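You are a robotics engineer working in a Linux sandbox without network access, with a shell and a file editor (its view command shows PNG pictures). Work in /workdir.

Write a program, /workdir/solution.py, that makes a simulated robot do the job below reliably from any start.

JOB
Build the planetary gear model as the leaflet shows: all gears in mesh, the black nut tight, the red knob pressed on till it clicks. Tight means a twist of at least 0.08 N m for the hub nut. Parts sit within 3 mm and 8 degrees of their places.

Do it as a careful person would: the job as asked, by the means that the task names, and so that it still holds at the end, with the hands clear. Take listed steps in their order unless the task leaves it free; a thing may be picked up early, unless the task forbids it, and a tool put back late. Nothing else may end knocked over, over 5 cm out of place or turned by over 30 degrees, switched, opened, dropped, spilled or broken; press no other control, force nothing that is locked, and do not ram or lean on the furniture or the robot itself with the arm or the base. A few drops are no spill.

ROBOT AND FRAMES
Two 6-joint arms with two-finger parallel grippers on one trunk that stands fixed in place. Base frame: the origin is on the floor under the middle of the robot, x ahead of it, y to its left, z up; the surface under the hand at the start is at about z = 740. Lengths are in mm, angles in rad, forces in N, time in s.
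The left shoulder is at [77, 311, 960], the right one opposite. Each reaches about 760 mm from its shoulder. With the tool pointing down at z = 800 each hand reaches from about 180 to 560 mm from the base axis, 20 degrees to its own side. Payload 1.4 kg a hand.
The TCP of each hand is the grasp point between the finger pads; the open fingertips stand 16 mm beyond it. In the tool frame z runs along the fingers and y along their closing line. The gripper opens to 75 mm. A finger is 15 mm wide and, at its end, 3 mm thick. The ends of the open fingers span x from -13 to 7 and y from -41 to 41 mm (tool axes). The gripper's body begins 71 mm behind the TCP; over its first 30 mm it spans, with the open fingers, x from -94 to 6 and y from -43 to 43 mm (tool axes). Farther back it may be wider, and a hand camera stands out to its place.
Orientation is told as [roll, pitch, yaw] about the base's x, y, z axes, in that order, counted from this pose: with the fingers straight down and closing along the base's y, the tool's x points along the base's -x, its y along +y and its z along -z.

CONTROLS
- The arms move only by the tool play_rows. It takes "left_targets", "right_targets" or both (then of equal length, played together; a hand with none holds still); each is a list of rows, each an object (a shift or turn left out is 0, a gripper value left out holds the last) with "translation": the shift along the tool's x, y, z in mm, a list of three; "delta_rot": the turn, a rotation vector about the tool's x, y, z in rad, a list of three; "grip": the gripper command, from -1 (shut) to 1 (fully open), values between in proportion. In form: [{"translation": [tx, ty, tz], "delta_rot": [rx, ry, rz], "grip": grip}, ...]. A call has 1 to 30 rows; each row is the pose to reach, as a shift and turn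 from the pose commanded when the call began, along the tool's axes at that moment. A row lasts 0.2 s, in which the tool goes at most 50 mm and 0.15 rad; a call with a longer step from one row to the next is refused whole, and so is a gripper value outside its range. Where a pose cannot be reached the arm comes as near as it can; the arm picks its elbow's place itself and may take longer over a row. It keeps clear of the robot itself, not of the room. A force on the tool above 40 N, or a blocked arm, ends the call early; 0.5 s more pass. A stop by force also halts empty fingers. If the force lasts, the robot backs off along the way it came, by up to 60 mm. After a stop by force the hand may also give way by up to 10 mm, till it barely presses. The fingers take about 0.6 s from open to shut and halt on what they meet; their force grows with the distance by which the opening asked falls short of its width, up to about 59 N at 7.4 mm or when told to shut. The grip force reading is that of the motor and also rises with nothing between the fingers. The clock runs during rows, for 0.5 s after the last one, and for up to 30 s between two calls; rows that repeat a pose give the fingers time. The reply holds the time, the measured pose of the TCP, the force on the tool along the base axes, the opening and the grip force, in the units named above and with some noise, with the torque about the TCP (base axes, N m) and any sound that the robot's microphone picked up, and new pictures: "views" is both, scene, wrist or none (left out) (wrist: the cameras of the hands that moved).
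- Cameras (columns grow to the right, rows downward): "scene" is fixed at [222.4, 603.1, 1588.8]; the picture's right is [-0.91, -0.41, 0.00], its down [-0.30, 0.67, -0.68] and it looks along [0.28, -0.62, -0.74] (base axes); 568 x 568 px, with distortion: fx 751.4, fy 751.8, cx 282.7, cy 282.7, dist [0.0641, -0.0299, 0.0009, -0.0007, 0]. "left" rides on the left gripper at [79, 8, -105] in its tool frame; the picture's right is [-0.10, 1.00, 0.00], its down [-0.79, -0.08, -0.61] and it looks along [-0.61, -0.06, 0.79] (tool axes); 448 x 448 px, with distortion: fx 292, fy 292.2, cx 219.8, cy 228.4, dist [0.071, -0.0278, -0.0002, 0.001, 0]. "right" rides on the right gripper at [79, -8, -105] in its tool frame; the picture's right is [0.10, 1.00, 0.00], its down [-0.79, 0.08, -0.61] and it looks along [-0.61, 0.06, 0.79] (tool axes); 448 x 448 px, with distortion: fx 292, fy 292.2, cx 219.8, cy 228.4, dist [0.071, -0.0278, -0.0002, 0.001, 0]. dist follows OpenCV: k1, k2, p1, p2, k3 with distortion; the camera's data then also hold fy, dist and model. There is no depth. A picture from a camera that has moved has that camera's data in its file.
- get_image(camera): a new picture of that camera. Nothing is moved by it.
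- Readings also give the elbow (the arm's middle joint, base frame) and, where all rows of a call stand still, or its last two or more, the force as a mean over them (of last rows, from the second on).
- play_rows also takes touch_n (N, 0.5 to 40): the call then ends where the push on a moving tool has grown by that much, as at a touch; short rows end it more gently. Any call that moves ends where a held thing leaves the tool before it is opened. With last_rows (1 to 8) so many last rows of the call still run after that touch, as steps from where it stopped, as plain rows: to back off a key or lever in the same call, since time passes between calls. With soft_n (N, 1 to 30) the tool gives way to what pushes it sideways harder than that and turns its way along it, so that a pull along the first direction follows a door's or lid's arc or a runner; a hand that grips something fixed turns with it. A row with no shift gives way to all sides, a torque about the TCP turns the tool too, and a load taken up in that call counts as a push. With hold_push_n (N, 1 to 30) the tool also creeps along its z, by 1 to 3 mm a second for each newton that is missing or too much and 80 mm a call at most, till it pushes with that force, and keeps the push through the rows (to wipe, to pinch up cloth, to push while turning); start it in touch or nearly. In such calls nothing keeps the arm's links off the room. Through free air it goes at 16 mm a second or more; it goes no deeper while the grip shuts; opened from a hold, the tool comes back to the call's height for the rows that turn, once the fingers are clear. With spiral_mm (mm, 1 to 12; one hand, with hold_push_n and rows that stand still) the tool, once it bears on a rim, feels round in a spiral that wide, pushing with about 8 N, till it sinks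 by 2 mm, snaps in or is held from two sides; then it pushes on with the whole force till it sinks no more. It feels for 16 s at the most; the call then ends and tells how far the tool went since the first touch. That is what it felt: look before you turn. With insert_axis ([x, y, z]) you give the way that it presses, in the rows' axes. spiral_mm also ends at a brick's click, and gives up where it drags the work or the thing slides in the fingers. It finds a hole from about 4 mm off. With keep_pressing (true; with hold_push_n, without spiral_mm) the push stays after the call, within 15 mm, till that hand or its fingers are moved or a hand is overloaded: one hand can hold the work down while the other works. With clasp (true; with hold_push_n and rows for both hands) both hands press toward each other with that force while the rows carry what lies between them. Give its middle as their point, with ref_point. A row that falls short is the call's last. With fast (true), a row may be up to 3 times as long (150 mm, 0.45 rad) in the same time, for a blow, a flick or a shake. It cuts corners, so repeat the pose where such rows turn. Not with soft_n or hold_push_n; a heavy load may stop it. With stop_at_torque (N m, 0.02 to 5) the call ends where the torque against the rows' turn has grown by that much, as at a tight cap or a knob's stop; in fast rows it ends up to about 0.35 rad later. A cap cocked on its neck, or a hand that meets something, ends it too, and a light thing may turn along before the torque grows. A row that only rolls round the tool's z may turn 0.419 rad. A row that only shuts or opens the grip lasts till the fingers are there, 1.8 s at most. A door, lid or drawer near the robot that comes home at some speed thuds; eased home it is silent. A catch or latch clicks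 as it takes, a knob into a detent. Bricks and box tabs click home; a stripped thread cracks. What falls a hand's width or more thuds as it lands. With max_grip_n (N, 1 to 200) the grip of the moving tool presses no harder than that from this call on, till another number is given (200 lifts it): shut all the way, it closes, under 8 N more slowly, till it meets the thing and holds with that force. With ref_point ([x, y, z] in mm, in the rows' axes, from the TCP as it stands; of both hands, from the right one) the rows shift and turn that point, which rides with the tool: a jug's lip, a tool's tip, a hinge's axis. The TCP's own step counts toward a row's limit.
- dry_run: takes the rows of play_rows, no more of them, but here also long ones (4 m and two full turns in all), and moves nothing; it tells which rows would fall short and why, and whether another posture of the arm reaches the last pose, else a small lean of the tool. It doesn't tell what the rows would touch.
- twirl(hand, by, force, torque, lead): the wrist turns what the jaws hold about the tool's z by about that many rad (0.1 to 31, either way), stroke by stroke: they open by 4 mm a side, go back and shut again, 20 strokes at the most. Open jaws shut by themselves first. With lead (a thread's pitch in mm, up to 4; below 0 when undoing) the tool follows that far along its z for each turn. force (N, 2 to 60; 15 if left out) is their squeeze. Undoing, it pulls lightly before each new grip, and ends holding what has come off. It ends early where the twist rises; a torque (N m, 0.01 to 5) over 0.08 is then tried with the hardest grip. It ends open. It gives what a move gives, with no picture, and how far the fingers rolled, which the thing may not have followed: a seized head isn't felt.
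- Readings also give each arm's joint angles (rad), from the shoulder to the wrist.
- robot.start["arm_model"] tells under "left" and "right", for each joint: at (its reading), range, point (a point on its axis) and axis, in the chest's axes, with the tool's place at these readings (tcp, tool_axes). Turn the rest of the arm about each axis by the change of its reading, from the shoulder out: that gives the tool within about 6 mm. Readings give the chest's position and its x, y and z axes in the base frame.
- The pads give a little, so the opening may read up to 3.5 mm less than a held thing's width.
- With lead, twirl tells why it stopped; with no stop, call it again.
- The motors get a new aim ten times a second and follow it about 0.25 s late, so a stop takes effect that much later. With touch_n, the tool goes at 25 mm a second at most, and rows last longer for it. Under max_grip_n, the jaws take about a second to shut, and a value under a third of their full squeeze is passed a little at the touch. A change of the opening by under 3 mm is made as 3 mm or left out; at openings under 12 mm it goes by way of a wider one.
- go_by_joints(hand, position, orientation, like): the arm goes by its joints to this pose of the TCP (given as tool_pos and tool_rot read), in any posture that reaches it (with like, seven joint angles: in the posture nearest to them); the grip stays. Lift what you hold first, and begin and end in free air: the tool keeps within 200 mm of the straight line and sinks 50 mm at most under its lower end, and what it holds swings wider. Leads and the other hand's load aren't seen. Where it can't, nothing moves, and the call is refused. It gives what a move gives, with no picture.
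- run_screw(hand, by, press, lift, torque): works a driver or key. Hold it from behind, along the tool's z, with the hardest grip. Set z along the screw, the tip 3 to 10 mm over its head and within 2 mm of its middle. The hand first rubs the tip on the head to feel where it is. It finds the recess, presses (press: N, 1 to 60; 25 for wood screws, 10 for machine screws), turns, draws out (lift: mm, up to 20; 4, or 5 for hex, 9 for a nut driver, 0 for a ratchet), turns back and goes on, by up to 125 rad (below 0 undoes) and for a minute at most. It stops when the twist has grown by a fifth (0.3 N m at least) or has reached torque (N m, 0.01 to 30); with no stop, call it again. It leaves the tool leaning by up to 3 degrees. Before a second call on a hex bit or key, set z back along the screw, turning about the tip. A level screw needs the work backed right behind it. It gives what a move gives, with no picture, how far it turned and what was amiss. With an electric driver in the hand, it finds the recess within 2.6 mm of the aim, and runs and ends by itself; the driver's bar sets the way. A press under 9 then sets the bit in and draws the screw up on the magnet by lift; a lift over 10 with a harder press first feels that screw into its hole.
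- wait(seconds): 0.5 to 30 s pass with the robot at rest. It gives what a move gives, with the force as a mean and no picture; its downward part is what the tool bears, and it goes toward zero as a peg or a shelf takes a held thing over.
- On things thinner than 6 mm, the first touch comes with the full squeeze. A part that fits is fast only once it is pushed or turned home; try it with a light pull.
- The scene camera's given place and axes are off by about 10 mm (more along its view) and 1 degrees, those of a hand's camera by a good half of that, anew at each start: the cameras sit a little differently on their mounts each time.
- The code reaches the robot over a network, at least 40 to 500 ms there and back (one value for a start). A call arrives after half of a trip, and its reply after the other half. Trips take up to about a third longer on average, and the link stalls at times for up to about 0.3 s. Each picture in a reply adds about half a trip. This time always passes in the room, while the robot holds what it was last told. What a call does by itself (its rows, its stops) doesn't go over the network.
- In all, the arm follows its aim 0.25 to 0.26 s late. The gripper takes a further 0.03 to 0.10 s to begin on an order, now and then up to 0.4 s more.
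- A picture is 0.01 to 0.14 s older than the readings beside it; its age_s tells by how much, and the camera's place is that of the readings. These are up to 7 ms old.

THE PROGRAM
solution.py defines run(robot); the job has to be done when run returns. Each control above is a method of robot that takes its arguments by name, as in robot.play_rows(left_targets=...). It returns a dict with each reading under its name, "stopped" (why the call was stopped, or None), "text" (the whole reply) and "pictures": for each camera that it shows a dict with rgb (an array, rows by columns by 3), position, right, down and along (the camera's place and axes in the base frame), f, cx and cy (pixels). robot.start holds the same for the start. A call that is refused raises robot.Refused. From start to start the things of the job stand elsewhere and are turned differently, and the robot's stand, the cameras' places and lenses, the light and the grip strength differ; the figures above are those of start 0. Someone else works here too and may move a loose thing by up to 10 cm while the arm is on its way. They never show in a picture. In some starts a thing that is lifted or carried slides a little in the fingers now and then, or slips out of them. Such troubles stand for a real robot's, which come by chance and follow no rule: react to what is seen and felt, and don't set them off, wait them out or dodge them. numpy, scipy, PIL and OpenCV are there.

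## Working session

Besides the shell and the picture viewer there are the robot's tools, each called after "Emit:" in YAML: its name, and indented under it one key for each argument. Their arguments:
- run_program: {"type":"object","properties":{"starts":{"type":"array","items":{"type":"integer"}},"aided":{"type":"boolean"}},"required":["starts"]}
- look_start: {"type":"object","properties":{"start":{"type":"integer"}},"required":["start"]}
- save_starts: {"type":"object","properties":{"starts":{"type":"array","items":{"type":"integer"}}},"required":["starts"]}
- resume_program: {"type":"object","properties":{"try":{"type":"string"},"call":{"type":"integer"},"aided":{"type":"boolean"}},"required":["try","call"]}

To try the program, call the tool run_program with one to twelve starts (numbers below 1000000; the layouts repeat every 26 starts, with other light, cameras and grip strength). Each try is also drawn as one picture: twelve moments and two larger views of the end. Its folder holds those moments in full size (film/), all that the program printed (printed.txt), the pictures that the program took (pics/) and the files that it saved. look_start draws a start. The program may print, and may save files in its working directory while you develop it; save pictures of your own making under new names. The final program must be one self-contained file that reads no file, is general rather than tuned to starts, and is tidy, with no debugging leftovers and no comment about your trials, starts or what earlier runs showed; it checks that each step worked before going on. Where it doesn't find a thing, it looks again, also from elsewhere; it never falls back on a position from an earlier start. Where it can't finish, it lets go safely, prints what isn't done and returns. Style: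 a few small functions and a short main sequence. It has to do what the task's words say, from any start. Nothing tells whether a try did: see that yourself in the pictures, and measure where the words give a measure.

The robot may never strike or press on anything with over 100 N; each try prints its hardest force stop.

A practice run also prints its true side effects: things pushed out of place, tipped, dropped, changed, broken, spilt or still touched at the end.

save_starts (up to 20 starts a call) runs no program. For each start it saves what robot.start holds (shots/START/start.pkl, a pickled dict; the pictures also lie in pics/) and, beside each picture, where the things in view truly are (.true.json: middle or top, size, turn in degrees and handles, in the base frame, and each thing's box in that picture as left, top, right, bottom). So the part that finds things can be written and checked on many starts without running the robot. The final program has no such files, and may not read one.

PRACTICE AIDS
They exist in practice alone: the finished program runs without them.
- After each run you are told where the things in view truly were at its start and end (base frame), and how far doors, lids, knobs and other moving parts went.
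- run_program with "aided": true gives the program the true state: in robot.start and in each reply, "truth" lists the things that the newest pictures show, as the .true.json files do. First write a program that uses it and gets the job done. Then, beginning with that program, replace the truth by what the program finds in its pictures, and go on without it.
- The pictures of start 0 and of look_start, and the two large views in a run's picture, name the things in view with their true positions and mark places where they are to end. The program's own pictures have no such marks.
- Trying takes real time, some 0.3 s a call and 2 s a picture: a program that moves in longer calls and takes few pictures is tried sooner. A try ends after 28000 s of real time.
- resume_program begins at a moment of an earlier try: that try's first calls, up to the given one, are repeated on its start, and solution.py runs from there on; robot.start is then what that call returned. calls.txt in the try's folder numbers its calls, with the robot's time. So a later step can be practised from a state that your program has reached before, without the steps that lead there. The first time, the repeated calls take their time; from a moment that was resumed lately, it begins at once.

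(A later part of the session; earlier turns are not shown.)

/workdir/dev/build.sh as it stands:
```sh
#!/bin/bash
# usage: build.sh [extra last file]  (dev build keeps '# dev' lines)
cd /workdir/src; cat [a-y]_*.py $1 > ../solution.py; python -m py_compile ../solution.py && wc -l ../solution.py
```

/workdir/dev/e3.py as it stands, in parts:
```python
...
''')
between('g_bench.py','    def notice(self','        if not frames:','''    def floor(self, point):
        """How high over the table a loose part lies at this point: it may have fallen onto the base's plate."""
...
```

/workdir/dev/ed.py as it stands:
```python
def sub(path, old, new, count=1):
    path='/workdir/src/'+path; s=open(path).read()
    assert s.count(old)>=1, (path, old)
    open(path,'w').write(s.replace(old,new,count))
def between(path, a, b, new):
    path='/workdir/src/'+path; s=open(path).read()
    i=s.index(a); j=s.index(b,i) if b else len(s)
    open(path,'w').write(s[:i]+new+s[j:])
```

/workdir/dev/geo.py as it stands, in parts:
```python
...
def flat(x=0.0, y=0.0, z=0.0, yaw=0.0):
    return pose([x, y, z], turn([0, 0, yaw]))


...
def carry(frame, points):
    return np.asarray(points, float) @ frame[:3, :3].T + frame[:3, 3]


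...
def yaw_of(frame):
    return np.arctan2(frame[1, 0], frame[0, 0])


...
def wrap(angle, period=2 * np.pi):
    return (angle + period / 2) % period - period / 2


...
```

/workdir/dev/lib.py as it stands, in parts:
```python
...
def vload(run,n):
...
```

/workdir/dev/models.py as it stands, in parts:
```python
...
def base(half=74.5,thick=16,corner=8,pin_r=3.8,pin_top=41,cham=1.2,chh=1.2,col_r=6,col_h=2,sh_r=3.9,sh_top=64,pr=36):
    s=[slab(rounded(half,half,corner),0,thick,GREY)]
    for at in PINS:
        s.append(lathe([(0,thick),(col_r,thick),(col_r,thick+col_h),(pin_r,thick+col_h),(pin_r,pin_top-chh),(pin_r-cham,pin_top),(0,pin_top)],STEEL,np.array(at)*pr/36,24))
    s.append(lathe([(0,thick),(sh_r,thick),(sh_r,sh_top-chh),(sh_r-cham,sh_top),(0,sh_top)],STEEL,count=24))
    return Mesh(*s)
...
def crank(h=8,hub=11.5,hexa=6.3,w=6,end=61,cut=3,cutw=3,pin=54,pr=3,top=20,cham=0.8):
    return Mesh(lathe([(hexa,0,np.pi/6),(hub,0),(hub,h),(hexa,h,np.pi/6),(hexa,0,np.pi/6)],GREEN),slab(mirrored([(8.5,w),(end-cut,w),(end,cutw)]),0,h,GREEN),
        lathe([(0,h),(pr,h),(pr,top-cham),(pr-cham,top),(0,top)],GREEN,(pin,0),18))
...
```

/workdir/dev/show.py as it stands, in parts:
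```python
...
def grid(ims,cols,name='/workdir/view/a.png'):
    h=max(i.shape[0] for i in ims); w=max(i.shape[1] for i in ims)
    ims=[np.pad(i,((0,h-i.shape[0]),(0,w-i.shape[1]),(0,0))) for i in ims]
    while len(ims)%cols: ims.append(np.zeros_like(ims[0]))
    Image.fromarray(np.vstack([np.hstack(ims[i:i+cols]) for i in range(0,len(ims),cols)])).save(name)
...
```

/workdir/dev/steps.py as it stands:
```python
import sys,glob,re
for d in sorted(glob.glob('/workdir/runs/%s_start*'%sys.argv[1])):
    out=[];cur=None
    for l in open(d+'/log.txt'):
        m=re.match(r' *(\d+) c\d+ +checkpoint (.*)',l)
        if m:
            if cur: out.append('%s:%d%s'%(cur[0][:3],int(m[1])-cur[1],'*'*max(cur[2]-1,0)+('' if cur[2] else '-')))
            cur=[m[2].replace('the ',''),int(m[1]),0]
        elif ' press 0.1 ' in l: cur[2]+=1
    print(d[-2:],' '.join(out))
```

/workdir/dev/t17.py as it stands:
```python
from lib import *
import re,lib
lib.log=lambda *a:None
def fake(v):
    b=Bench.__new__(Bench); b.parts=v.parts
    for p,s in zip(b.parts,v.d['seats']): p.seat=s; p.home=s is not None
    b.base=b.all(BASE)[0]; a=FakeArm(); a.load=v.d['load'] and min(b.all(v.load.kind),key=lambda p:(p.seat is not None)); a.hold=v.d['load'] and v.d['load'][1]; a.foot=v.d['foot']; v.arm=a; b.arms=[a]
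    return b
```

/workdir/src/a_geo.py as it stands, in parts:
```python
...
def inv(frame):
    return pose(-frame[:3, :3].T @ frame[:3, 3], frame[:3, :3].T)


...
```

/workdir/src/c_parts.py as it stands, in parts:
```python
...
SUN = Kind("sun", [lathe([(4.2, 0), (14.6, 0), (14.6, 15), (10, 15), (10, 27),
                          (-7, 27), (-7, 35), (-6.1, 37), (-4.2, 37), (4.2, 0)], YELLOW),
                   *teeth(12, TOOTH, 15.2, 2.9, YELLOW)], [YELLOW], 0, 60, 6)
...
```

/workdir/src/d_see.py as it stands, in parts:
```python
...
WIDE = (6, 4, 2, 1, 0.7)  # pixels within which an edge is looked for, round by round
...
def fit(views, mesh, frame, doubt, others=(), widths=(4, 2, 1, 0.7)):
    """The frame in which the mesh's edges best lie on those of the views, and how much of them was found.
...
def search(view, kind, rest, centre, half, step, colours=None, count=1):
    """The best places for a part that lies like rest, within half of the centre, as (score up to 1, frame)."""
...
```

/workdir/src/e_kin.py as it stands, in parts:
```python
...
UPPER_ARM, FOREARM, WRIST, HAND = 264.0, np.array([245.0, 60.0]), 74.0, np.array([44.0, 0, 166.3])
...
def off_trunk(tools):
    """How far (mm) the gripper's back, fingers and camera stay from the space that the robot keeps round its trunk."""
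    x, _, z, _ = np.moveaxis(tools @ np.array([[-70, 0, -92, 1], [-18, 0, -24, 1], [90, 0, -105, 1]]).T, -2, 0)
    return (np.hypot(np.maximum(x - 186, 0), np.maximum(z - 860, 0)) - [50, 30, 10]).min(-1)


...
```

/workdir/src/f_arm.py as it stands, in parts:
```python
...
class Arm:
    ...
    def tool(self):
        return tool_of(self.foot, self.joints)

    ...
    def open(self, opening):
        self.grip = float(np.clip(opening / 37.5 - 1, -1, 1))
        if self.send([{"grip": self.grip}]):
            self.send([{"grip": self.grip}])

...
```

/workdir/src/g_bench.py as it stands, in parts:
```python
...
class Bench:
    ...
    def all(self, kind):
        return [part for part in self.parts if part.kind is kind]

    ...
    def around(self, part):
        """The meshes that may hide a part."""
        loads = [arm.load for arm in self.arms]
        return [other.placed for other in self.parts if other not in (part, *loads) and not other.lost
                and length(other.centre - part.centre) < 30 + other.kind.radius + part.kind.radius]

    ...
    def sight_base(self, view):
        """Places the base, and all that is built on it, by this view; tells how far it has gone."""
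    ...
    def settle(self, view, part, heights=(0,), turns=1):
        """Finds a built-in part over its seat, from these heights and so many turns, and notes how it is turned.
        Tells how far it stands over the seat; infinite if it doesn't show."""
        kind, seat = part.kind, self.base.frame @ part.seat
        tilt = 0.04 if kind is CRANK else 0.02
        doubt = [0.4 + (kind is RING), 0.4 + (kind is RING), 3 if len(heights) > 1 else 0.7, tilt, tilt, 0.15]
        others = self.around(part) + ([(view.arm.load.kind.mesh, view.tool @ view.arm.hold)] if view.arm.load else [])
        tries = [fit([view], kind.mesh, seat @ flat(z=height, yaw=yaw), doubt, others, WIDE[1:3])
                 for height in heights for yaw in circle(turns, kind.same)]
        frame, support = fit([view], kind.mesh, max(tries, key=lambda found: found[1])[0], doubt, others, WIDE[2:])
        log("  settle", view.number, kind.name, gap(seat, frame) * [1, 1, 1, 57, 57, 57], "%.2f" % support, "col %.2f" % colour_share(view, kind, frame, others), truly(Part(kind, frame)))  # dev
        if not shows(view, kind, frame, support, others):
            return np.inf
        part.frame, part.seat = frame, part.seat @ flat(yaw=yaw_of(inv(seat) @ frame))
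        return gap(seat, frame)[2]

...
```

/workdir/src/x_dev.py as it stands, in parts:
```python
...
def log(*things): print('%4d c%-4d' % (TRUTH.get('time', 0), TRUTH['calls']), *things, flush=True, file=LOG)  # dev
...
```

```bash
cd /workdir/dev; cat > t30.py <<'E'
from t17 import *
import glob
for d in sorted(glob.glob('/workdir/runs/03[04]_start*')):
    run=d.split('/')[-1]; L=open(d+'/log.txt').read()
    m=re.search(r'checkpoint (the )?crank.*\n(?:.*\n)*?.*settle (\d+) sun.*yaw (\S+)',L)
    if not m: continue
    v=vload(run,int(m[2])); b=fake(v); b.sight_base(v); sun=b.all(SUN)[0]
    seat=b.base.frame@sun.seat; seat=seat@flat(yaw=np.radians(float(m[3]))-yaw_of(seat))
    out=[]
    for widths in (WIDE[1:3],WIDE[1:4],WIDE[1:]):
        T=[fit([v],SUN.mesh,seat@flat(yaw=y),[.4,.4,.7,.02,.02,.15],b.around(sun),widths) for y in (0,np.pi/6)]
        out.append('%.3f %+.3f'%(T[0][1],T[0][1]-T[1][1]))
    print(run,m[2],'prior off %.0f'%np.degrees(wrap(yaw_of(inv(seat)@b.base.frame@sun.seat),np.pi/3)),out)
E
DEVLIB=1 python t30.py
```

```text
030_start61 142 prior off -7 ['0.434 +0.026', '0.337 +0.047', '0.296 +0.054']
030_start62 146 prior off -6 ['0.513 +0.026', '0.396 +0.013', '0.349 +0.024']
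030_start65 151 prior off -6 ['0.484 +0.016', '0.394 +0.038', '0.334 +0.052']
030_start67 167 prior off -5 ['0.503 +0.006', '0.422 +0.035', '0.371 +0.051']
030_start68 141 prior off -3 ['0.472 +0.025', '0.364 +0.026', '0.331 +0.055']
030_start69 151 prior off -4 ['0.532 +0.019', '0.454 +0.056', '0.392 +0.046']
030_start70 158 prior off -1 ['0.555 +0.012', '0.471 +0.057', '0.413 +0.063']
030_start71 149 prior off -2 ['0.554 +0.001', '0.474 +0.032', '0.418 +0.034']
030_start73 159 prior off -3 ['0.543 +0.008', '0.458 +0.044', '0.413 +0.057']
030_start74 136 prior off -5 ['0.532 +0.011', '0.440 +0.032', '0.395 +0.058']
034_start75 148 prior off -5 ['0.549 +0.019', '0.455 +0.031', '0.405 +0.054']
034_start76 152 prior off -2 ['0.587 -0.001', '0.490 +0.019', '0.450 +0.050']
034_start77 154 prior off -1 ['0.492 -0.012', '0.413 +0.030', '0.381 +0.059']
034_start78 153 prior off -3 ['0.502 +0.021', '0.410 +0.049', '0.361 +0.058']
034_start79 145 prior off -5 ['0.570 +0.013', '0.489 +0.033', '0.435 +0.047']
034_start81 135 prior off -7 ['0.546 +0.014', '0.452 +0.025', '0.386 +0.030']
034_start82 141 prior off -8 ['0.464 +0.021', '0.361 +0.020', '0.311 +0.037']
034_start83 141 prior off -2 ['0.468 +0.023', '0.339 +0.022', '0.314 +0.046']
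034_start84 135 prior off -4 ['0.553 +0.015', '0.470 +0.041', '0.421 +0.061']
034_start85 136 prior off -4 ['0.505 +0.023', '0.415 +0.046', '0.347 +0.052']
034_start86 149 prior off -5 ['0.513 +0.006', '0.421 +0.025', '0.393 +0.066']
034_start87 143 prior off -2 ['0.525 -0.001', '0.446 +0.028', '0.398 +0.052']
```

```bash
cd /workdir/dev; python - <<'E'
from ed import *
sub('g_bench.py','''doubt, others, WIDE[1:3])
''','''doubt, others, (4, 2, 2, 1, 0.7))
''')
sub('g_bench.py','''        frame, support = fit([view], kind.mesh, max(tries, key=lambda found: found[1])[0], doubt, others, WIDE[2:])
''','''        frame, support = max(tries, key=lambda found: found[1])
''')
E
./build.sh; rm -f ../runs/03[0-3]*/v*.pkl
```

```text
1762 ../solution.py
```

Emit:
run_program:
  starts: [88,89,90,91,92,93,94,95,96,97,98,99]
  aided: true

```text
start 88: the program ran to its end; ended at 1625 s after 763 calls; force stops 0; side effects: none; picture: runs/035_start88/film.png
truly, at the start (base frame, mm): gear base middle [386.0, -43.0, 772.0], turned 106.0 degrees; ball bearing middle [460.0, 212.0, 755.0], turned -90.0 degrees; planet gear middle [511.0, 231.0, 748.0], turned 78.0 degrees; ball bearing middle [460.0, 160.0, 755.0], turned -90.0 degrees; planet gear middle [538.0, -58.0, 748.0], turned -12.0 degrees; ball bearing middle [458.0, 122.0, 752.0], turned -88.0 degrees; planet gear middle [752.0, 192.0, 748.0], turned -100.0 degrees; sun gear middle [370.0, 165.0, 758.0], turned -7.0 degrees; ring gear middle [612.0, -309.0, 747.0], turned 3.0 degrees; three-armed keeper middle [611.0, 179.0, 744.0], turned 90.0 degrees; crank arm middle [508.0, -217.0, 750.0], turned -100.0 degrees; hub nut middle [575.0, -209.0, 747.0], turned 107.0 degrees; crank knob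 middle [399.0, -290.0, 749.0], turned -49.0 degrees
truly, at the end (base frame, mm): gear base middle [387.0, -41.0, 772.0], turned 102.0 degrees; planet gear middle [412.0, -68.0, 763.0], turned 26.0 degrees; planet gear middle [352.0, -49.0, 763.0], turned 84.0 degrees; planet gear middle [398.0, -7.0, 763.0], turned -123.0 degrees; sun gear middle [388.0, -41.0, 772.0], turned 29.0 degrees; ring gear middle [388.0, -41.0, 761.0], turned -23.0 degrees; three-armed keeper middle [375.0, -44.0, 775.0], turned 103.0 degrees; crank arm middle [367.0, -53.0, 790.0], turned -151.0 degrees; hub nut middle [387.0, -41.0, 799.0], turned 45.0 degrees; crank knob middle [342.0, -67.0, 802.0], turned -48.0 degrees
The model is built.

start 89: the program ran to its end; ended at 1667 s after 810 calls; force stops 0; side effects: none; picture: runs/035_start89/film.png
truly, at the start (base frame, mm): gear base middle [591.0, -135.0, 772.0], turned 130.0 degrees; ball bearing middle [460.0, 112.0, 755.0], turned -90.0 degrees; planet gear middle [352.0, 59.0, 748.0], turned -162.0 degrees; ball bearing middle [460.0, 60.0, 755.0], turned -90.0 degrees; planet gear middle [340.0, -51.0, 748.0], turned 67.0 degrees; ball bearing middle [460.0, 8.0, 755.0], turned -90.0 degrees; planet gear middle [519.0, 190.0, 748.0], turned -179.0 degrees; sun gear middle [730.0, 121.0, 758.0], turned 72.0 degrees; ring gear middle [581.0, -375.0, 747.0], turned -71.0 degrees; three-armed keeper middle [602.0, 80.0, 744.0], turned 90.0 degrees; crank arm middle [374.0, -392.0, 750.0], turned 118.0 degrees; hub nut middle [378.0, -154.0, 747.0], turned -117.0 degrees; crank knob middle [436.0, -360.0, 749.0], turned -171.0 degrees
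truly, at the end (base frame, mm): gear base middle [329.0, 214.0, 772.0], turned 150.0 degrees; planet gear middle [311.0, 182.0, 763.0], turned 165.0 degrees; planet gear middle [311.0, 245.0, 763.0], turned -165.0 degrees; planet gear middle [366.0, 214.0, 763.0], turned -134.0 degrees; sun gear middle [329.0, 214.0, 772.0], turned 16.0 degrees; ring gear middle [329.0, 214.0, 761.0], turned 45.0 degrees; three-armed keeper middle [323.0, 202.0, 775.0], turned 150.0 degrees; crank arm middle [311.0, 230.0, 790.0], turned 138.0 degrees; hub nut middle [329.0, 214.0, 799.0], turned -28.0 degrees; crank knob middle [289.0, 249.0, 802.0], turned 109.0 degrees
The model is built.

start 90: the program ran to its end; ended at 1439 s after 769 calls; force stops 0; side effects: none; picture: runs/035_start90/film.png
truly, at the start (base frame, mm): gear base middle [587.0, 63.0, 772.0], turned 6.0 degrees; ball bearing middle [460.0, 312.0, 755.0], turned -90.0 degrees; planet gear middle [597.0, 216.0, 748.0], turned -171.0 degrees; ball bearing middle [460.0, 260.0, 755.0], turned -90.0 degrees; planet gear middle [323.0, 230.0, 748.0], turned -169.0 degrees; ball bearing middle [460.0, 208.0, 755.0], turned -93.0 degrees; planet gear middle [528.0, 204.0, 748.0], turned -19.0 degrees; sun gear middle [381.0, 81.0, 758.0], turned 138.0 degrees; ring gear middle [549.0, -124.0, 747.0], turned -98.0 degrees; three-armed keeper middle [549.0, 372.0, 744.0], turned 102.0 degrees; crank arm middle [525.0, -288.0, 750.0], turned 63.0 degrees; hub nut middle [410.0, -174.0, 747.0], turned -3.0 degrees; crank knob middle [442.0, -10.0, 749.0], turned -137.0 degrees
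truly, at the end (base frame, mm): gear base middle [372.0, 457.0, 772.0], turned 61.0 degrees; planet gear middle [403.0, 475.0, 763.0], turned -139.0 degrees; planet gear middle [340.0, 475.0, 763.0], turned -47.0 degrees; planet gear middle [372.0, 421.0, 763.0], turned 14.0 degrees; sun gear middle [372.0, 457.0, 772.0], turned -161.0 degrees; ring gear middle [372.0, 457.0, 761.0], turned 5.0 degrees; three-armed keeper middle [360.0, 463.0, 775.0], turned 61.0 degrees; crank arm middle [350.0, 449.0, 790.0], turned -161.0 degrees; hub nut middle [372.0, 457.0, 799.0], turned 101.0 degrees; crank knob middle [322.0, 440.0, 802.0], turned -56.0 degrees
The model is built.

start 91: the program ran to its end; ended at 1508 s after 775 calls; force stops 0; side effects: none; picture: runs/035_start91/film.png
truly, at the start (base frame, mm): gear base middle [527.0, -44.0, 772.0], turned -77.0 degrees; ball bearing middle [461.0, 198.0, 752.0], turned -91.0 degrees; planet gear middle [321.0, -42.0, 748.0], turned 35.0 degrees; ball bearing middle [460.0, 160.0, 755.0], turned -90.0 degrees; planet gear middle [650.0, 125.0, 748.0], turned -104.0 degrees; ball bearing middle [460.0, 108.0, 755.0], turned -90.0 degrees; planet gear middle [451.0, 290.0, 748.0], turned -165.0 degrees; sun gear middle [658.0, 310.0, 758.0], turned -56.0 degrees; ring gear middle [432.0, -333.0, 747.0], turned -161.0 degrees; three-armed keeper middle [544.0, 190.0, 744.0], turned 87.0 degrees; crank arm middle [674.0, -38.0, 750.0], turned 117.0 degrees; hub nut middle [492.0, -205.0, 747.0], turned 99.0 degrees; crank knob middle [385.0, -83.0, 749.0], turned -11.0 degrees
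truly, at the end (base frame, mm): gear base middle [369.0, 438.0, 772.0], turned -29.0 degrees; planet gear middle [387.0, 407.0, 763.0], turned 68.0 degrees; planet gear middle [333.0, 436.0, 763.0], turned -110.0 degrees; planet gear middle [386.0, 469.0, 763.0], turned -139.0 degrees; sun gear middle [369.0, 437.0, 772.0], turned -35.0 degrees; ring gear middle [368.0, 437.0, 761.0], turned -26.0 degrees; three-armed keeper middle [356.0, 437.0, 775.0], turned 91.0 degrees; crank arm middle [347.0, 427.0, 790.0], turned -156.0 degrees; hub nut middle [369.0, 438.0, 799.0], turned -127.0 degrees; crank knob middle [321.0, 415.0, 802.0], turned 99.0 degrees
The model is built.

start 92: the program ran to its end; ended at 1650 s after 811 calls; force stops 0; side effects: none; picture: runs/035_start92/film.png
truly, at the start (base frame, mm): gear base middle [602.0, -103.0, 772.0], turned 35.0 degrees; ball bearing middle [460.0, 212.0, 755.0], turned -90.0 degrees; planet gear middle [413.0, 288.0, 748.0], turned 172.0 degrees; ball bearing middle [460.0, 160.0, 755.0], turned -90.0 degrees; planet gear middle [402.0, -176.0, 748.0], turned -102.0 degrees; ball bearing middle [460.0, 108.0, 755.0], turned -90.0 degrees; planet gear middle [427.0, -46.0, 748.0], turned 115.0 degrees; sun gear middle [305.0, 62.0, 758.0], turned -19.0 degrees; ring gear middle [436.0, -373.0, 747.0], turned 31.0 degrees; three-armed keeper middle [624.0, 262.0, 744.0], turned 109.0 degrees; crank arm middle [645.0, -308.0, 750.0], turned -116.0 degrees; hub nut middle [374.0, 26.0, 747.0], turned -96.0 degrees; crank knob middle [427.0, -237.0, 749.0], turned 110.0 degrees
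truly, at the end (base frame, mm): gear base middle [392.0, 437.0, 772.0], turned 151.0 degrees; planet gear middle [375.0, 405.0, 763.0], turned -139.0 degrees; planet gear middle [373.0, 468.0, 763.0], turned 41.0 degrees; planet gear middle [428.0, 437.0, 763.0], turned 72.0 degrees; sun gear middle [392.0, 437.0, 772.0], turned 52.0 degrees; ring gear middle [393.0, 436.0, 761.0], turned 85.0 degrees; three-armed keeper middle [386.0, 448.0, 775.0], turned 31.0 degrees; crank arm middle [416.0, 433.0, 791.0], turned -8.0 degrees; hub nut middle [392.0, 437.0, 799.0], turned -51.0 degrees; crank knob middle [444.0, 428.0, 804.0], turned -67.0 degrees
Setback: stopped in row 6 (left hand): the held thing left the tool; the commanded pose is now the measured one
The model is built.

start 93: the program ran to its end; ended at 1673 s after 850 calls; force stops 0; side effects: none; picture: runs/035_start93/film.png
truly, at the start (base frame, mm): gear base middle [330.0, 13.0, 772.0], turned -133.0 degrees; ball bearing middle [460.0, 312.0, 755.0], turned -90.0 degrees; planet gear middle [349.0, 341.0, 748.0], turned -35.0 degrees; ball bearing middle [460.0, 260.0, 755.0], turned -90.0 degrees; planet gear middle [768.0, 349.0, 748.0], turned 148.0 degrees; ball bearing middle [460.0, 208.0, 755.0], turned -90.0 degrees; planet gear middle [303.0, 184.0, 748.0], turned -161.0 degrees; sun gear middle [625.0, 376.0, 758.0], turned -161.0 degrees; ring gear middle [646.0, -175.0, 747.0], turned -1.0 degrees; three-armed keeper middle [581.0, 221.0, 744.0], turned 99.0 degrees; crank arm middle [381.0, -135.0, 750.0], turned -169.0 degrees; hub nut middle [551.0, -49.0, 747.0], turned 133.0 degrees; crank knob middle [525.0, -224.0, 749.0], turned -174.0 degrees
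truly, at the end (base frame, mm): gear base middle [336.0, 60.0, 772.0], turned 144.0 degrees; planet gear middle [372.0, 57.0, 763.0], turned -52.0 degrees; planet gear middle [321.0, 93.0, 763.0], turned 159.0 degrees; planet gear middle [315.0, 30.0, 763.0], turned 130.0 degrees; sun gear middle [336.0, 60.0, 772.0], turned 133.0 degrees; ring gear middle [336.0, 60.0, 761.0], turned -41.0 degrees; three-armed keeper middle [331.0, 72.0, 775.0], turned 25.0 degrees; crank arm middle [330.0, 37.0, 790.0], turned -106.0 degrees; hub nut middle [336.0, 60.0, 799.0], turned 126.0 degrees; crank knob middle [322.0, 9.0, 802.0], turned -58.0 degrees
The model is built.

start 94: the program ran to its end; ended at 1652 s after 822 calls; force stops 0; side effects: none; picture: runs/035_start94/film.png
truly, at the start (base frame, mm): gear base middle [551.0, -186.0, 772.0], turned -93.0 degrees; ball bearing middle [460.0, 112.0, 755.0], turned -90.0 degrees; planet gear middle [353.0, -98.0, 748.0], turned 114.0 degrees; ball bearing middle [460.0, 60.0, 755.0], turned -90.0 degrees; planet gear middle [674.0, -78.0, 748.0], turned 41.0 degrees; ball bearing middle [460.0, 8.0, 755.0], turned -90.0 degrees; planet gear middle [646.0, 188.0, 748.0], turned 150.0 degrees; sun gear middle [516.0, 201.0, 758.0], turned -43.0 degrees; ring gear middle [627.0, -426.0, 747.0], turned 79.0 degrees; three-armed keeper middle [566.0, 53.0, 744.0], turned 89.0 degrees; crank arm middle [392.0, -473.0, 750.0], turned -154.0 degrees; hub nut middle [383.0, -322.0, 747.0], turned 169.0 degrees; crank knob middle [415.0, -200.0, 749.0], turned 149.0 degrees
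truly, at the end (base frame, mm): gear base middle [328.0, 154.0, 772.0], turned 23.0 degrees; planet gear middle [314.0, 187.0, 763.0], turned 40.0 degrees; planet gear middle [364.0, 150.0, 763.0], turned 69.0 degrees; planet gear middle [307.0, 125.0, 763.0], turned 68.0 degrees; sun gear middle [328.0, 154.0, 772.0], turned -50.0 degrees; ring gear middle [328.0, 154.0, 761.0], turned -172.0 degrees; three-armed keeper middle [323.0, 166.0, 775.0], turned 24.0 degrees; crank arm middle [320.0, 131.0, 790.0], turned -110.0 degrees; hub nut middle [328.0, 154.0, 799.0], turned -152.0 degrees; crank knob middle [311.0, 104.0, 802.0], turned -9.0 degrees
Setback: the knob isn't where it was
The model is built.

start 95: the program ran to its end; ended at 1666 s after 819 calls; force stops 0; side effects: none; picture: runs/035_start95/film.png
truly, at the start (base frame, mm): gear base middle [356.0, -206.0, 772.0], turned -2.0 degrees; ball bearing middle [460.0, 162.0, 755.0], turned -91.0 degrees; planet gear middle [761.0, 208.0, 748.0], turned -29.0 degrees; ball bearing middle [460.0, 110.0, 755.0], turned -90.0 degrees; planet gear middle [681.0, -45.0, 748.0], turned 145.0 degrees; ball bearing middle [460.0, 58.0, 755.0], turned -90.0 degrees; planet gear middle [391.0, 138.0, 748.0], turned 72.0 degrees; sun gear middle [534.0, 19.0, 758.0], turned -148.0 degrees; ring gear middle [559.0, -147.0, 747.0], turned 0.0 degrees; three-armed keeper middle [542.0, 150.0, 744.0], turned 86.0 degrees; crank arm middle [611.0, -403.0, 750.0], turned -115.0 degrees; hub nut middle [323.0, 48.0, 747.0], turned 57.0 degrees; crank knob middle [501.0, -314.0, 749.0], turned 101.0 degrees
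truly, at the end (base frame, mm): gear base middle [356.0, -206.0, 772.0], turned -2.0 degrees; planet gear middle [324.0, -223.0, 763.0], turned 159.0 degrees; planet gear middle [357.0, -171.0, 763.0], turned 40.0 degrees; sun gear middle [356.0, -207.0, 772.0], turned -162.0 degrees; ring gear middle [356.0, -207.0, 761.0], turned 42.0 degrees; three-armed keeper middle [345.0, -213.0, 775.0], turned 118.0 degrees; crank arm middle [333.0, -213.0, 791.0], turned -162.0 degrees; hub nut middle [356.0, -206.0, 799.0], turned 26.0 degrees; crank knob middle [305.0, -221.0, 804.0], turned -117.0 degrees
The model is built.

start 96: the program ran to its end; ended at 1898 s after 908 calls; force stops 0; side effects: none; picture: runs/035_start96/film.png
truly, at the start (base frame, mm): gear base middle [455.0, -80.0, 772.0], turned -69.0 degrees; ball bearing middle [510.0, 262.0, 755.0], turned -90.0 degrees; planet gear middle [419.0, 102.0, 748.0], turned 34.0 degrees; ball bearing middle [510.0, 210.0, 755.0], turned -90.0 degrees; planet gear middle [547.0, 97.0, 748.0], turned -172.0 degrees; ball bearing middle [510.0, 158.0, 755.0], turned -90.0 degrees; planet gear middle [713.0, 410.0, 748.0], turned 154.0 degrees; sun gear middle [634.0, 21.0, 758.0], turned -14.0 degrees; ring gear middle [695.0, -100.0, 747.0], turned -91.0 degrees; three-armed keeper middle [658.0, 234.0, 744.0], turned 67.0 degrees; crank arm middle [305.0, -160.0, 750.0], turned -3.0 degrees; hub nut middle [521.0, -254.0, 747.0], turned -102.0 degrees; crank knob middle [486.0, 52.0, 749.0], turned 47.0 degrees
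truly, at the end (base frame, mm): gear base middle [409.0, -379.0, 772.0], turned -90.0 degrees; planet gear middle [445.0, -380.0, 763.0], turned -17.0 degrees; planet gear middle [391.0, -348.0, 763.0], turned -46.0 degrees; planet gear middle [391.0, -411.0, 763.0], turned -46.0 degrees; sun gear middle [409.0, -379.0, 772.0], turned -74.0 degrees; ring gear middle [410.0, -380.0, 761.0], turned -136.0 degrees; three-armed keeper middle [422.0, -379.0, 775.0], turned -90.0 degrees; crank arm middle [432.0, -385.0, 791.0], turned -14.0 degrees; hub nut middle [409.0, -379.0, 799.0], turned -132.0 degrees; crank knob middle [459.0, -393.0, 803.0], turned 76.0 degrees
Setback: stopped in row 6 (right hand): the held thing left the tool; the commanded pose is now the measured one
Setback: the fingers missed the crank
The model is built.

start 97: the program ran to its end; ended at 1533 s after 790 calls; force stops 0; side effects: none; picture: runs/035_start97/film.png
truly, at the start (base frame, mm): gear base middle [539.0, -188.0, 772.0], turned 30.0 degrees; ball bearing middle [460.0, 112.0, 755.0], turned -90.0 degrees; planet gear middle [298.0, -128.0, 748.0], turned -130.0 degrees; ball bearing middle [460.0, 60.0, 755.0], turned -90.0 degrees; planet gear middle [401.0, 237.0, 748.0], turned 103.0 degrees; ball bearing middle [460.0, 8.0, 755.0], turned -90.0 degrees; planet gear middle [645.0, 258.0, 748.0], turned 115.0 degrees; sun gear middle [734.0, 200.0, 758.0], turned 147.0 degrees; ring gear middle [614.0, -469.0, 747.0], turned -84.0 degrees; three-armed keeper middle [617.0, 59.0, 744.0], turned 122.0 degrees; crank arm middle [385.0, -200.0, 750.0], turned 122.0 degrees; hub nut middle [460.0, -50.0, 747.0], turned 18.0 degrees; crank knob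 middle [489.0, -398.0, 749.0], turned -114.0 degrees
truly, at the end (base frame, mm): gear base middle [338.0, -482.0, 772.0], turned 23.0 degrees; planet gear middle [323.0, -448.0, 763.0], turned 96.0 degrees; planet gear middle [315.0, -511.0, 763.0], turned -85.0 degrees; planet gear middle [373.0, -486.0, 763.0], turned 4.0 degrees; sun gear middle [338.0, -482.0, 772.0], turned 41.0 degrees; ring gear middle [337.0, -482.0, 761.0], turned 147.0 degrees; three-armed keeper middle [333.0, -469.0, 775.0], turned 22.0 degrees; crank arm middle [315.0, -474.0, 790.0], turned 161.0 degrees; hub nut middle [338.0, -482.0, 799.0], turned 10.0 degrees; crank knob middle [287.0, -465.0, 802.0], turned -158.0 degrees
The model is built.

start 98: the program ran to its end; ended at 1606 s after 806 calls; force stops 0; side effects: none; picture: runs/035_start98/film.png
truly, at the start (base frame, mm): gear base middle [428.0, -72.0, 772.0], turned 83.0 degrees; ball bearing middle [460.0, 162.0, 755.0], turned -90.0 degrees; planet gear middle [750.0, 173.0, 748.0], turned -104.0 degrees; ball bearing middle [460.0, 110.0, 755.0], turned -90.0 degrees; planet gear middle [684.0, -49.0, 748.0], turned -112.0 degrees; ball bearing middle [460.0, 58.0, 755.0], turned -90.0 degrees; planet gear middle [624.0, -153.0, 748.0], turned 97.0 degrees; sun gear middle [596.0, 229.0, 758.0], turned -68.0 degrees; ring gear middle [569.0, -274.0, 747.0], turned 69.0 degrees; three-armed keeper middle [599.0, 102.0, 744.0], turned 120.0 degrees; crank arm middle [416.0, -203.0, 750.0], turned 16.0 degrees; hub nut middle [433.0, -377.0, 747.0], turned 49.0 degrees; crank knob middle [362.0, -361.0, 749.0], turned 82.0 degrees
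truly, at the end (base frame, mm): gear base middle [428.0, -72.0, 772.0], turned 83.0 degrees; planet gear middle [450.0, -44.0, 763.0], turned -173.0 degrees; planet gear middle [442.0, -106.0, 763.0], turned -82.0 degrees; planet gear middle [391.0, -68.0, 763.0], turned -143.0 degrees; sun gear middle [427.0, -72.0, 772.0], turned -173.0 degrees; ring gear middle [428.0, -73.0, 761.0], turned 57.0 degrees; three-armed keeper middle [415.0, -71.0, 775.0], turned 83.0 degrees; crank arm middle [451.0, -70.0, 790.0], turned 7.0 degrees; hub nut middle [428.0, -72.0, 799.0], turned 99.0 degrees; crank knob middle [480.0, -66.0, 802.0], turned 142.0 degrees
The model is built.

start 99: the program ran to its end; ended at 1623 s after 858 calls; force stops 0; side effects: none; picture: runs/035_start99/film.png
truly, at the start (base frame, mm): gear base middle [317.0, -180.0, 772.0], turned -160.0 degrees; ball bearing middle [460.0, 112.0, 755.0], turned -90.0 degrees; planet gear middle [664.0, -91.0, 748.0], turned -66.0 degrees; ball bearing middle [460.0, 59.0, 755.0], turned -85.0 degrees; planet gear middle [390.0, 203.0, 748.0], turned 31.0 degrees; ball bearing middle [456.0, -6.0, 752.0], turned -89.0 degrees; planet gear middle [498.0, -173.0, 748.0], turned -156.0 degrees; sun gear middle [314.0, -26.0, 758.0], turned 99.0 degrees; ring gear middle [514.0, -291.0, 747.0], turned -79.0 degrees; three-armed keeper middle [628.0, 141.0, 744.0], turned 75.0 degrees; crank arm middle [525.0, -474.0, 750.0], turned 155.0 degrees; hub nut middle [292.0, -389.0, 747.0], turned 88.0 degrees; crank knob middle [644.0, -313.0, 749.0], turned 63.0 degrees
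truly, at the end (base frame, mm): gear base middle [352.0, -159.0, 772.0], turned -158.0 degrees; planet gear middle [374.0, -130.0, 763.0], turned -117.0 degrees; planet gear middle [316.0, -153.0, 763.0], turned -118.0 degrees; planet gear middle [365.0, -192.0, 763.0], turned 155.0 degrees; sun gear middle [352.0, -159.0, 772.0], turned 71.0 degrees; ring gear middle [352.0, -158.0, 761.0], turned -74.0 degrees; three-armed keeper middle [339.0, -157.0, 775.0], turned 81.0 degrees; crank arm middle [328.0, -163.0, 790.0], turned -169.0 degrees; hub nut middle [352.0, -159.0, 799.0], turned 169.0 degrees; crank knob middle [299.0, -169.0, 802.0], turned 101.0 degrees
The model is built.
```

```bash
cd /workdir/runs; python ../dev/steps.py 035; grep -h "tight" 035*/log.txt | cut -c1-160; grep -c snap 035*/log.txt | tr '\n' ' '; echo; cat 03[45]*/log.txt | grep "robot:" | sed 's/.*robot: //' | sed 's/[0-9.]\+/N/g' | cut -c1-150 | sort | uniq -c | sort -rn | head -20
```

```text
88 bas:207- bea:102* bea:65 bea:65 pla:64 pla:66 pla:27- pla:37- pla:143* sun:72 rin:67 kee:33- kee:50 cra:88 nut:55 bas:293- kno:50- kno:140**
89 bas:190- bea:108- bea:77 bea:65 bea:70 pla:55 pla:63 pla:59 sun:47- sun:63 rin:44- rin:68 kee:47- kee:48 cra:43- cra:55 nut:40- nut:57 bas:290- kno:47- kno:59- kno:71
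90 bas:177- bea:67- bea:62 bea:58 bea:59 pla:51 pla:88* pla:58 sun:58 rin:39- rin:59 kee:47 cra:41- cra:52 nut:34- nut:62 bas:272- kno:45- kno:43- kno:67
91 bas:179- bea:89- bea:70 bea:62 bea:62 pla:50 pla:36- pla:63 pla:53 sun:38- sun:62 rin:39- rin:62 kee:50 cra:46- cra:54 nut:33- nut:54 bas:281- kno:51- kno:73
92 bas:184- bea:64- bea:91- bea:67 bea:70 bea:65 pla:54 pla:56 pla:37- pla:62 sun:70 rin:40- rin:34- rin:60 kee:52- kee:63 cra:47- cra:55 nut:60 bas:296- kno:48- kno:74
93 bas:191- bea:59 bea:61 bea:61 pla:70 pla:62 pla:104- pla:30- pla:39- pla:48 sun:40- sun:64 rin:45- rin:63 kee:59 cra:60 nut:34- nut:51 bas:271- kno:46- kno:48- kno:47- kno:49- kno:70
94 bas:180- bea:104- bea:68 bea:63 bea:63 pla:53 pla:44- pla:49 pla:46- pla:76 sun:59 rin:64 kee:90* cra:63 nut:34- nut:52 bas:283- kno:44- kno:28- kno:50- kno:58- kno:80
95 bas:205- bea:76 bea:39- bea:71 bea:43- bea:71 pla:39- pla:59 pla:25- pla:36- pla:51 pla:31- pla:38- pla:59 sun:47- sun:72 rin:60 kee:42- kee:52 cra:40- cra:51 nut:49 bas:292- kno:47- kno:70
96 bas:213- bea:89- bea:38- bea:72 bea:38- bea:74 bea:39- bea:80 pla:69 pla:47- pla:62 pla:44- pla:64 sun:45- sun:80 rin:48- rin:33- rin:62 kee:46- kee:56 cra:27- cra:41- cra:52 nut:52 bas:303- kno:48- kno:75
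97 bas:182- bea:70- bea:65 bea:37- bea:69 bea:37- bea:67 pla:54 pla:37- pla:58 pla:43- pla:56 sun:40- sun:62 rin:63 kee:44- kee:57 cra:56 nut:53 bas:274- kno:42- kno:66
98 bas:190- bea:76 bea:38- bea:68 bea:37- bea:74 pla:35- pla:51 pla:42- pla:51 pla:32- pla:38- pla:59 sun:42- sun:83 rin:65 kee:49- kee:67 cra:55 nut:56 bas:285- kno:40- kno:73
99 bas:194- bea:97- bea:82- bea:66 bea:63 bea:65 pla:43- pla:52 pla:43- pla:50 pla:38- pla:59 sun:54 rin:59 kee:44- kee:49 cra:59 nut:48 bas:272- kno:50- kno:39- kno:97*
1426 c677     tight [0.1, 0.1, 0.14, 0.13, 0.12, 0.11, 0.12, 0.1, 0.16, 0.22, 0.25, 0.65] 0.1
1483 c724     tight [0.06, 0.1, 0.06, 0.13, 0.07, 0.1, 0.07, 0.11, 0.17, 0.2, 0.23, 0.67] 0.1
1274 c685     tight [0.1, 0.08, 0.12, 0.11, 0.09, 0.1, 0.1, 0.14, 0.12, 0.17, 0.22, 0.39] 0.1
1376 c712     tight [0.12, 0.13, 0.08, 0.11, 0.07, 0.12, 0.11, 0.06, 0.08, 0.12, 0.23, 0.49] 0.1
1519 c751     tight [0.11, 0.08, 0.1, 0.06, 0.08, 0.08, 0.12, 0.11, 0.1, 0.18, 0.19, 0.43] 0.08
1406 c720     tight [0.04, 0.12, 0.13, 0.1, 0.07, 0.11, 0.09, 0.09, 0.11, 0.16, 0.22, 0.77] 0.1
1381 c694     tight [0.08, 0.06, 0.11, 0.08, 0.13, 0.09, 0.07, 0.07, 0.12, 0.16, 0.26, 0.77] 0.09
1541 c762     tight [0.09, 0.13, 0.1, 0.13, 0.09, 0.09, 0.06, 0.1, 0.11, 0.17, 0.24, 0.83] 0.11
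1767 c849     tight [0.08, 0.08, 0.06, 0.1, 0.08, 0.08, 0.09, 0.05, 0.1, 0.13, 0.21, 0.62] 0.07500000000000001
1418 c733     tight [0.09, 0.13, 0.11, 0.13, 0.06, 0.11, 0.06, 0.08, 0.1, 0.14, 0.23, 0.75] 0.1
1482 c746     tight [0.08, 0.08, 0.11, 0.05, 0.09, 0.12, 0.07, 0.07, 0.12, 0.12, 0.19, 0.45] 0.09
1430 c762     tight [0.08, 0.05, 0.07, 0.09, 0.1, 0.12, 0.09, 0.11, 0.13, 0.18, 0.23, 0.77] 0.09
035_start88/log.txt:1 035_start89/log.txt:1 035_start90/log.txt:1 035_start91/log.txt:1 035_start92/log.txt:1 035_start93/log.txt:1 035_start94/log.txt:1 035_start95/log.txt:1 035_start96/log.txt:1 035_start97/log.txt:1 035_start98/log.txt:1 035_start99/log.txt:1 
     24 ['heard: snap']
      5 ['the right forearm leant on something, up to N N']
      3 ['stopped in row N (left hand): the held thing left the tool; the commanded pose is now the measured one']
      2 ['stopped in row N (right hand): the held thing left the tool; the commanded pose is now the measured one']
      2 ["left hand out of reach, approached as far as the arm can: row N (row N: the arm can't take that pose from this posture; short by N mm and N rad)"]
      1 ["right hand out of reach, approached as far as the arm can: row N (row N: the arm would meet the robot's body; short by N mm and N rad)"]
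      1 ["right hand out of reach, approached as far as the arm can: row N (row N: the arm can't take that pose from this posture; short by N mm and N rad)"]
```

```bash
cd /workdir/runs; grep -B4 -A3 "leant" 0*/log.txt | cut -c1-210; grep -l leant */*.txt
```

```text
035_start94/log.txt-1537 c770  plan knob right [350. -20. 740.] cost 4.34 tilt 0.59 rolls [0.5, 0.8]
035_start94/log.txt-1540 c773    notice knob ['0.66', '0.34', '0.66']
035_start94/log.txt-1540 c773    noticed 192 knob [289.4 -60.2 750.8] [ 0.1 -0.1 -0.2] TRUE-me [ 2.6  1.2 -1.8] foot [737.0, 761.0] tilt 90 yaw 0.0
035_start94/log.txt-1543 c774     land [1.4 1.3 1.1] [ 0.4 -0.3  0.1] [ 0.1  4.7  0.7  3.7  2.9 -1.4] [ 2.7 -4.1 -5.  -1.7 -0.   0.8]
035_start94/log.txt:1546 c775     robot: ['the right forearm leant on something, up to 5 N']
035_start94/log.txt-1546 c775     sink [ 0.3  1.2 -5.6] [ 0.6 -0.4  0.1]
035_start94/log.txt:1549 c776     robot: ['the right forearm leant on something, up to 5 N']
035_start94/log.txt-1549 c776     sink [ 0.5  2.  -4.7] [ 0.4 -0.3  0.2]
035_start94/log.txt:1552 c777     robot: ['the right forearm leant on something, up to 6 N']
035_start94/log.txt-1552 c777     sink [ 0.3  1.6 -6. ] [ 0.5 -0.3  0.5]
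035_start94/log.txt:1553 c778     robot: ['the right forearm leant on something, up to 5 N']
035_start94/log.txt-1553 c778     shut 17.0 18.8
035_start94/log.txt:1555 c779     robot: ['the right forearm leant on something, up to 5 N']
035_start94/log.txt-1563 c783    hold 193 [-0.1  0.2 -0.  -0.   0.5 -0.4] 0.66
035_start94/log.txt-1567 c784     put [ 0.6 -1.4 -0.2 -0.  -0.   0. ]
035_start94/log.txt-1571 c787  checkpoint knob
035_start94/log.txt
```

```bash
cd /workdir/runs; awk '/checkpoint knob/{p=1} p' 035_start94/log.txt | grep -vE "resync| base " | cut -c1-170 | head -62; cd ../dev; cat > t31.py <<'E'
from t17 import *
ims=[]
for n in (191,192):
    v=vload('035_start94',n); ims.append(v.rgb)
    j=v.joints+v.d['offsets']; print(n,v.tool[:3,3],j.round(2).tolist(), 'wrist',carry(v.tool,-HAND), off_trunk(v.tool), v.tool[:3,:3].round(2).tolist())
grid(ims,2)
E
DEVLIB=1 python t31.py; ls ../runs/035_start94/film | head -20
```

```text
1391 c701  checkpoint knob
1397 c704    settle 179 crank [-0.1  0.5 -0.4  1.3  0.9  0.1] 0.51 col 0.88 TRUE-me [ 2.7 -0.1 -0.4] foot [779.0, 802.0] tilt 3 yaw -111.0
1397 c704  plan knob right [290. -73. 748.] cost 6.41 tilt 0.06 rolls [-0.7, 0.7]
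1406 c708    notice knob ['0.41', '0.66', '0.67']
1406 c708    noticed 180 knob [ 413.6 -202.   748.4] [-1.7 -2.2 -2.3] TRUE-me [1.4 2.  0.6] foot [740.0, 758.0] tilt 90 yaw 149.0
1406 c708  plan knob right [290. -73. 748.] cost 5.23 tilt 0.07 rolls [-0.7, 0.7]
1409 c711    notice knob ['0.69', '0.38', '0.70']
1409 c711    noticed 181 knob [ 412.8 -200.8  748.6] [-0.8  1.1  0.2] TRUE-me [2.2 0.8 0.4] foot [740.0, 758.0] tilt 90 yaw 149.0
1412 c712     land [-2.   0.1  0.1] [0.  0.2 0.2] [-1.1  4.  -7.8  1.2 -0.5 -1.8] [ 3.1 -1.9 -1.9 -3.9  1.2  0.8]
1415 c713     sink [0.2 0.2 0.2] [ 0.3 -0.1  0.2]
1416 c714     shut 17.7 18.8
1427 c719    hold 182 [ 0.4  0.2 -0.1  0.  -0.2 -0.1] 0.65
1431 c720     put [ 0.1  0.9 -1.6  0.   0.  -0. ]
1435 c723  checkpoint knob
1446 c728    settle 183 crank [-0.1  0.5 -0.2  1.1  0.8 -0.1] 0.49 col 0.88 TRUE-me [ 1.8  0.8 -0.7] foot [779.0, 802.0] tilt 3 yaw -111.0
1446 c728  plan knob right [350. -20. 740.] cost 5.77 tilt 0.60 rolls [0.4, 0.8]
1459 c732    notice knob ['0.04']
1459 c732  MISHAP Mishap("the knob isn't where it was") 
1463 c735  checkpoint knob
1467 c738    notice knob ['0.69', '0.41', '0.16']
1467 c738    noticed 185 knob [238.  -25.9 750.9] [-51.8  35.    2. ] TRUE-me [ 2.   0.9 -1.9] foot [737.0, 761.0] tilt 90 yaw -12.0
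1477 c743    settle 186 crank [-0.   0.4 -0.2  1.   0.7 -0.1] 0.47 col 0.87 TRUE-me [ 2.7  2.  -0.3] foot [779.0, 802.0] tilt 3 yaw -111.0
1477 c743  plan knob right [290. -73. 748.] cost 6.87 tilt 0.07 rolls [0.3, 0.7]
1489 c747    notice knob ['0.65', '0.43', '0.65']
1489 c747    noticed 187 knob [238.4 -25.5 751. ] [0.4 0.5 0.1] TRUE-me [ 1.6  0.5 -2. ] foot [737.0, 761.0] tilt 90 yaw -12.0
1489 c747  plan knob right [290. -73. 748.] cost 5.43 tilt 0.05 rolls [0.3, 0.7]
1494 c751    notice knob ['0.68', '0.41', '0.68']
1494 c751    noticed 188 knob [238.6 -26.  751.3] [ 0.2 -0.6  0.2] TRUE-me [ 1.4  1.  -2.3] foot [737.0, 761.0] tilt 90 yaw -12.0
1497 c752     land [0.5 0.5 1.8] [-0.1  0.  -0.1] [ 0.7  0.7  7.1 -9.3  0.   1.5] [ 2.8 -2.2 -4.8 -0.2  1.2  0.2]
1500 c753     sink [ 0.3 -0.1 -0.3] [-0.1  0.   0.2]
1501 c754     shut 17.7 18.8
1505 c757    hold 189 [ 0.3  0.2 -0.1  0.   0.2  0.4] 0.64
1509 c758     put [ 0.3  0.9 -1.3  0.  -0.   0. ]
1513 c761  checkpoint knob
1524 c766    settle 190 crank [ 0.   0.5 -0.4  1.1  1.1  0.1] 0.51 col 0.88 TRUE-me [ 2.6  2.  -0.2] foot [779.0, 802.0] tilt 3 yaw -111.0
1524 c766  plan knob right [350. -20. 740.] cost 5.81 tilt 0.60 rolls [0.4, 0.8]
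1537 c770    notice knob ['0.65', '0.38', '0.65']
1537 c770    noticed 191 knob [289.2 -60.1 751. ] [-0.5  0.8  2.1] TRUE-me [ 2.8  1.1 -2. ] foot [737.0, 761.0] tilt 90 yaw 0.0
1537 c770  plan knob right [350. -20. 740.] cost 4.34 tilt 0.59 rolls [0.5, 0.8]
1540 c773    notice knob ['0.66', '0.34', '0.66']
1540 c773    noticed 192 knob [289.4 -60.2 750.8] [ 0.1 -0.1 -0.2] TRUE-me [ 2.6  1.2 -1.8] foot [737.0, 761.0] tilt 90 yaw 0.0
1543 c774     land [1.4 1.3 1.1] [ 0.4 -0.3  0.1] [ 0.1  4.7  0.7  3.7  2.9 -1.4] [ 2.7 -4.1 -5.  -1.7 -0.   0.8]
1546 c775     robot: ['the right forearm leant on something, up to 5 N']
1546 c775     sink [ 0.3  1.2 -5.6] [ 0.6 -0.4  0.1]
1549 c776     robot: ['the right forearm leant on something, up to 5 N']
1549 c776     sink [ 0.5  2.  -4.7] [ 0.4 -0.3  0.2]
1552 c777     robot: ['the right forearm leant on something, up to 6 N']
1552 c777     sink [ 0.3  1.6 -6. ] [ 0.5 -0.3  0.5]
1553 c778     robot: ['the right forearm leant on something, up to 5 N']
1553 c778     shut 17.0 18.8
1555 c779     robot: ['the right forearm leant on something, up to 5 N']
1563 c783    hold 193 [-0.1  0.2 -0.  -0.   0.5 -0.4] 0.66
1567 c784     put [ 0.6 -1.4 -0.2 -0.  -0.   0. ]
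1571 c787  checkpoint knob
1583 c792    settle 194 crank [-0.   0.5 -0.3  1.   0.9  0. ] 0.48 col 0.88 TRUE-me [ 2.   0.8 -0.2] foot [779.0, 802.0] tilt 3 yaw -111.0
1583 c792  plan knob left final cost 0.14 tilt 0.00 rolls [0.0, 0.0]
1589 c795    notice knob ['0.51', '0.29', '0.51']
1589 c795    noticed 195 knob [348.8 -19.4 755.1] [-0.6 -0.8  2.1] TRUE-me [ 2.2  0.4 -2.1] foot [740.0, 766.0] tilt 0 yaw -18.0
1589 c795  plan knob left final cost -0.74 tilt 0.02 rolls [0.0, 0.0]
1591 c798    notice knob ['0.56', '0.27', '0.54']
1591 c798    noticed 196 knob [349.8 -20.8 753.7] [ 1.  -1.4 -1.4] TRUE-me [ 1.2  1.8 -0.7] foot [740.0, 766.0] tilt 0 yaw -18.0
1594 c799     land [-0.4  0.  -2.6] [ 0.2  0.3 -0. ] [ 0.2 -8.7  4.6 -1.4  1.2  0.1] [ 3.4 -2.3 -2.7 -2.4 -4.4  0.3]
191 [285.66 -46.89 823.54] [1.06, 1.01, -0.38, -0.12, -0.28, 0.44] wrist [283.66  81.07 938.49] 48.671022730101 [[-0.0, -1.0, 0.01], [-0.84, -0.01, -0.55], [0.55, -0.01, -0.84]]
192 [286.85 -46.44 791.44] [1.06, 1.07, -0.37, -0.2, -0.29, 0.44] wrist [284.75  81.46 906.45] 49.899852041287375 [[-0.0, -1.0, 0.01], [-0.84, -0.0, -0.55], [0.55, -0.01, -0.84]]
00_0s.png
01_50s.png
02_94s.png
03_159s.png
04_256s.png
05_412s.png
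06_571s.png
07_787s.png
08_972s.png
09_1204s.png
10_1410s.png
11_1652s.png
```

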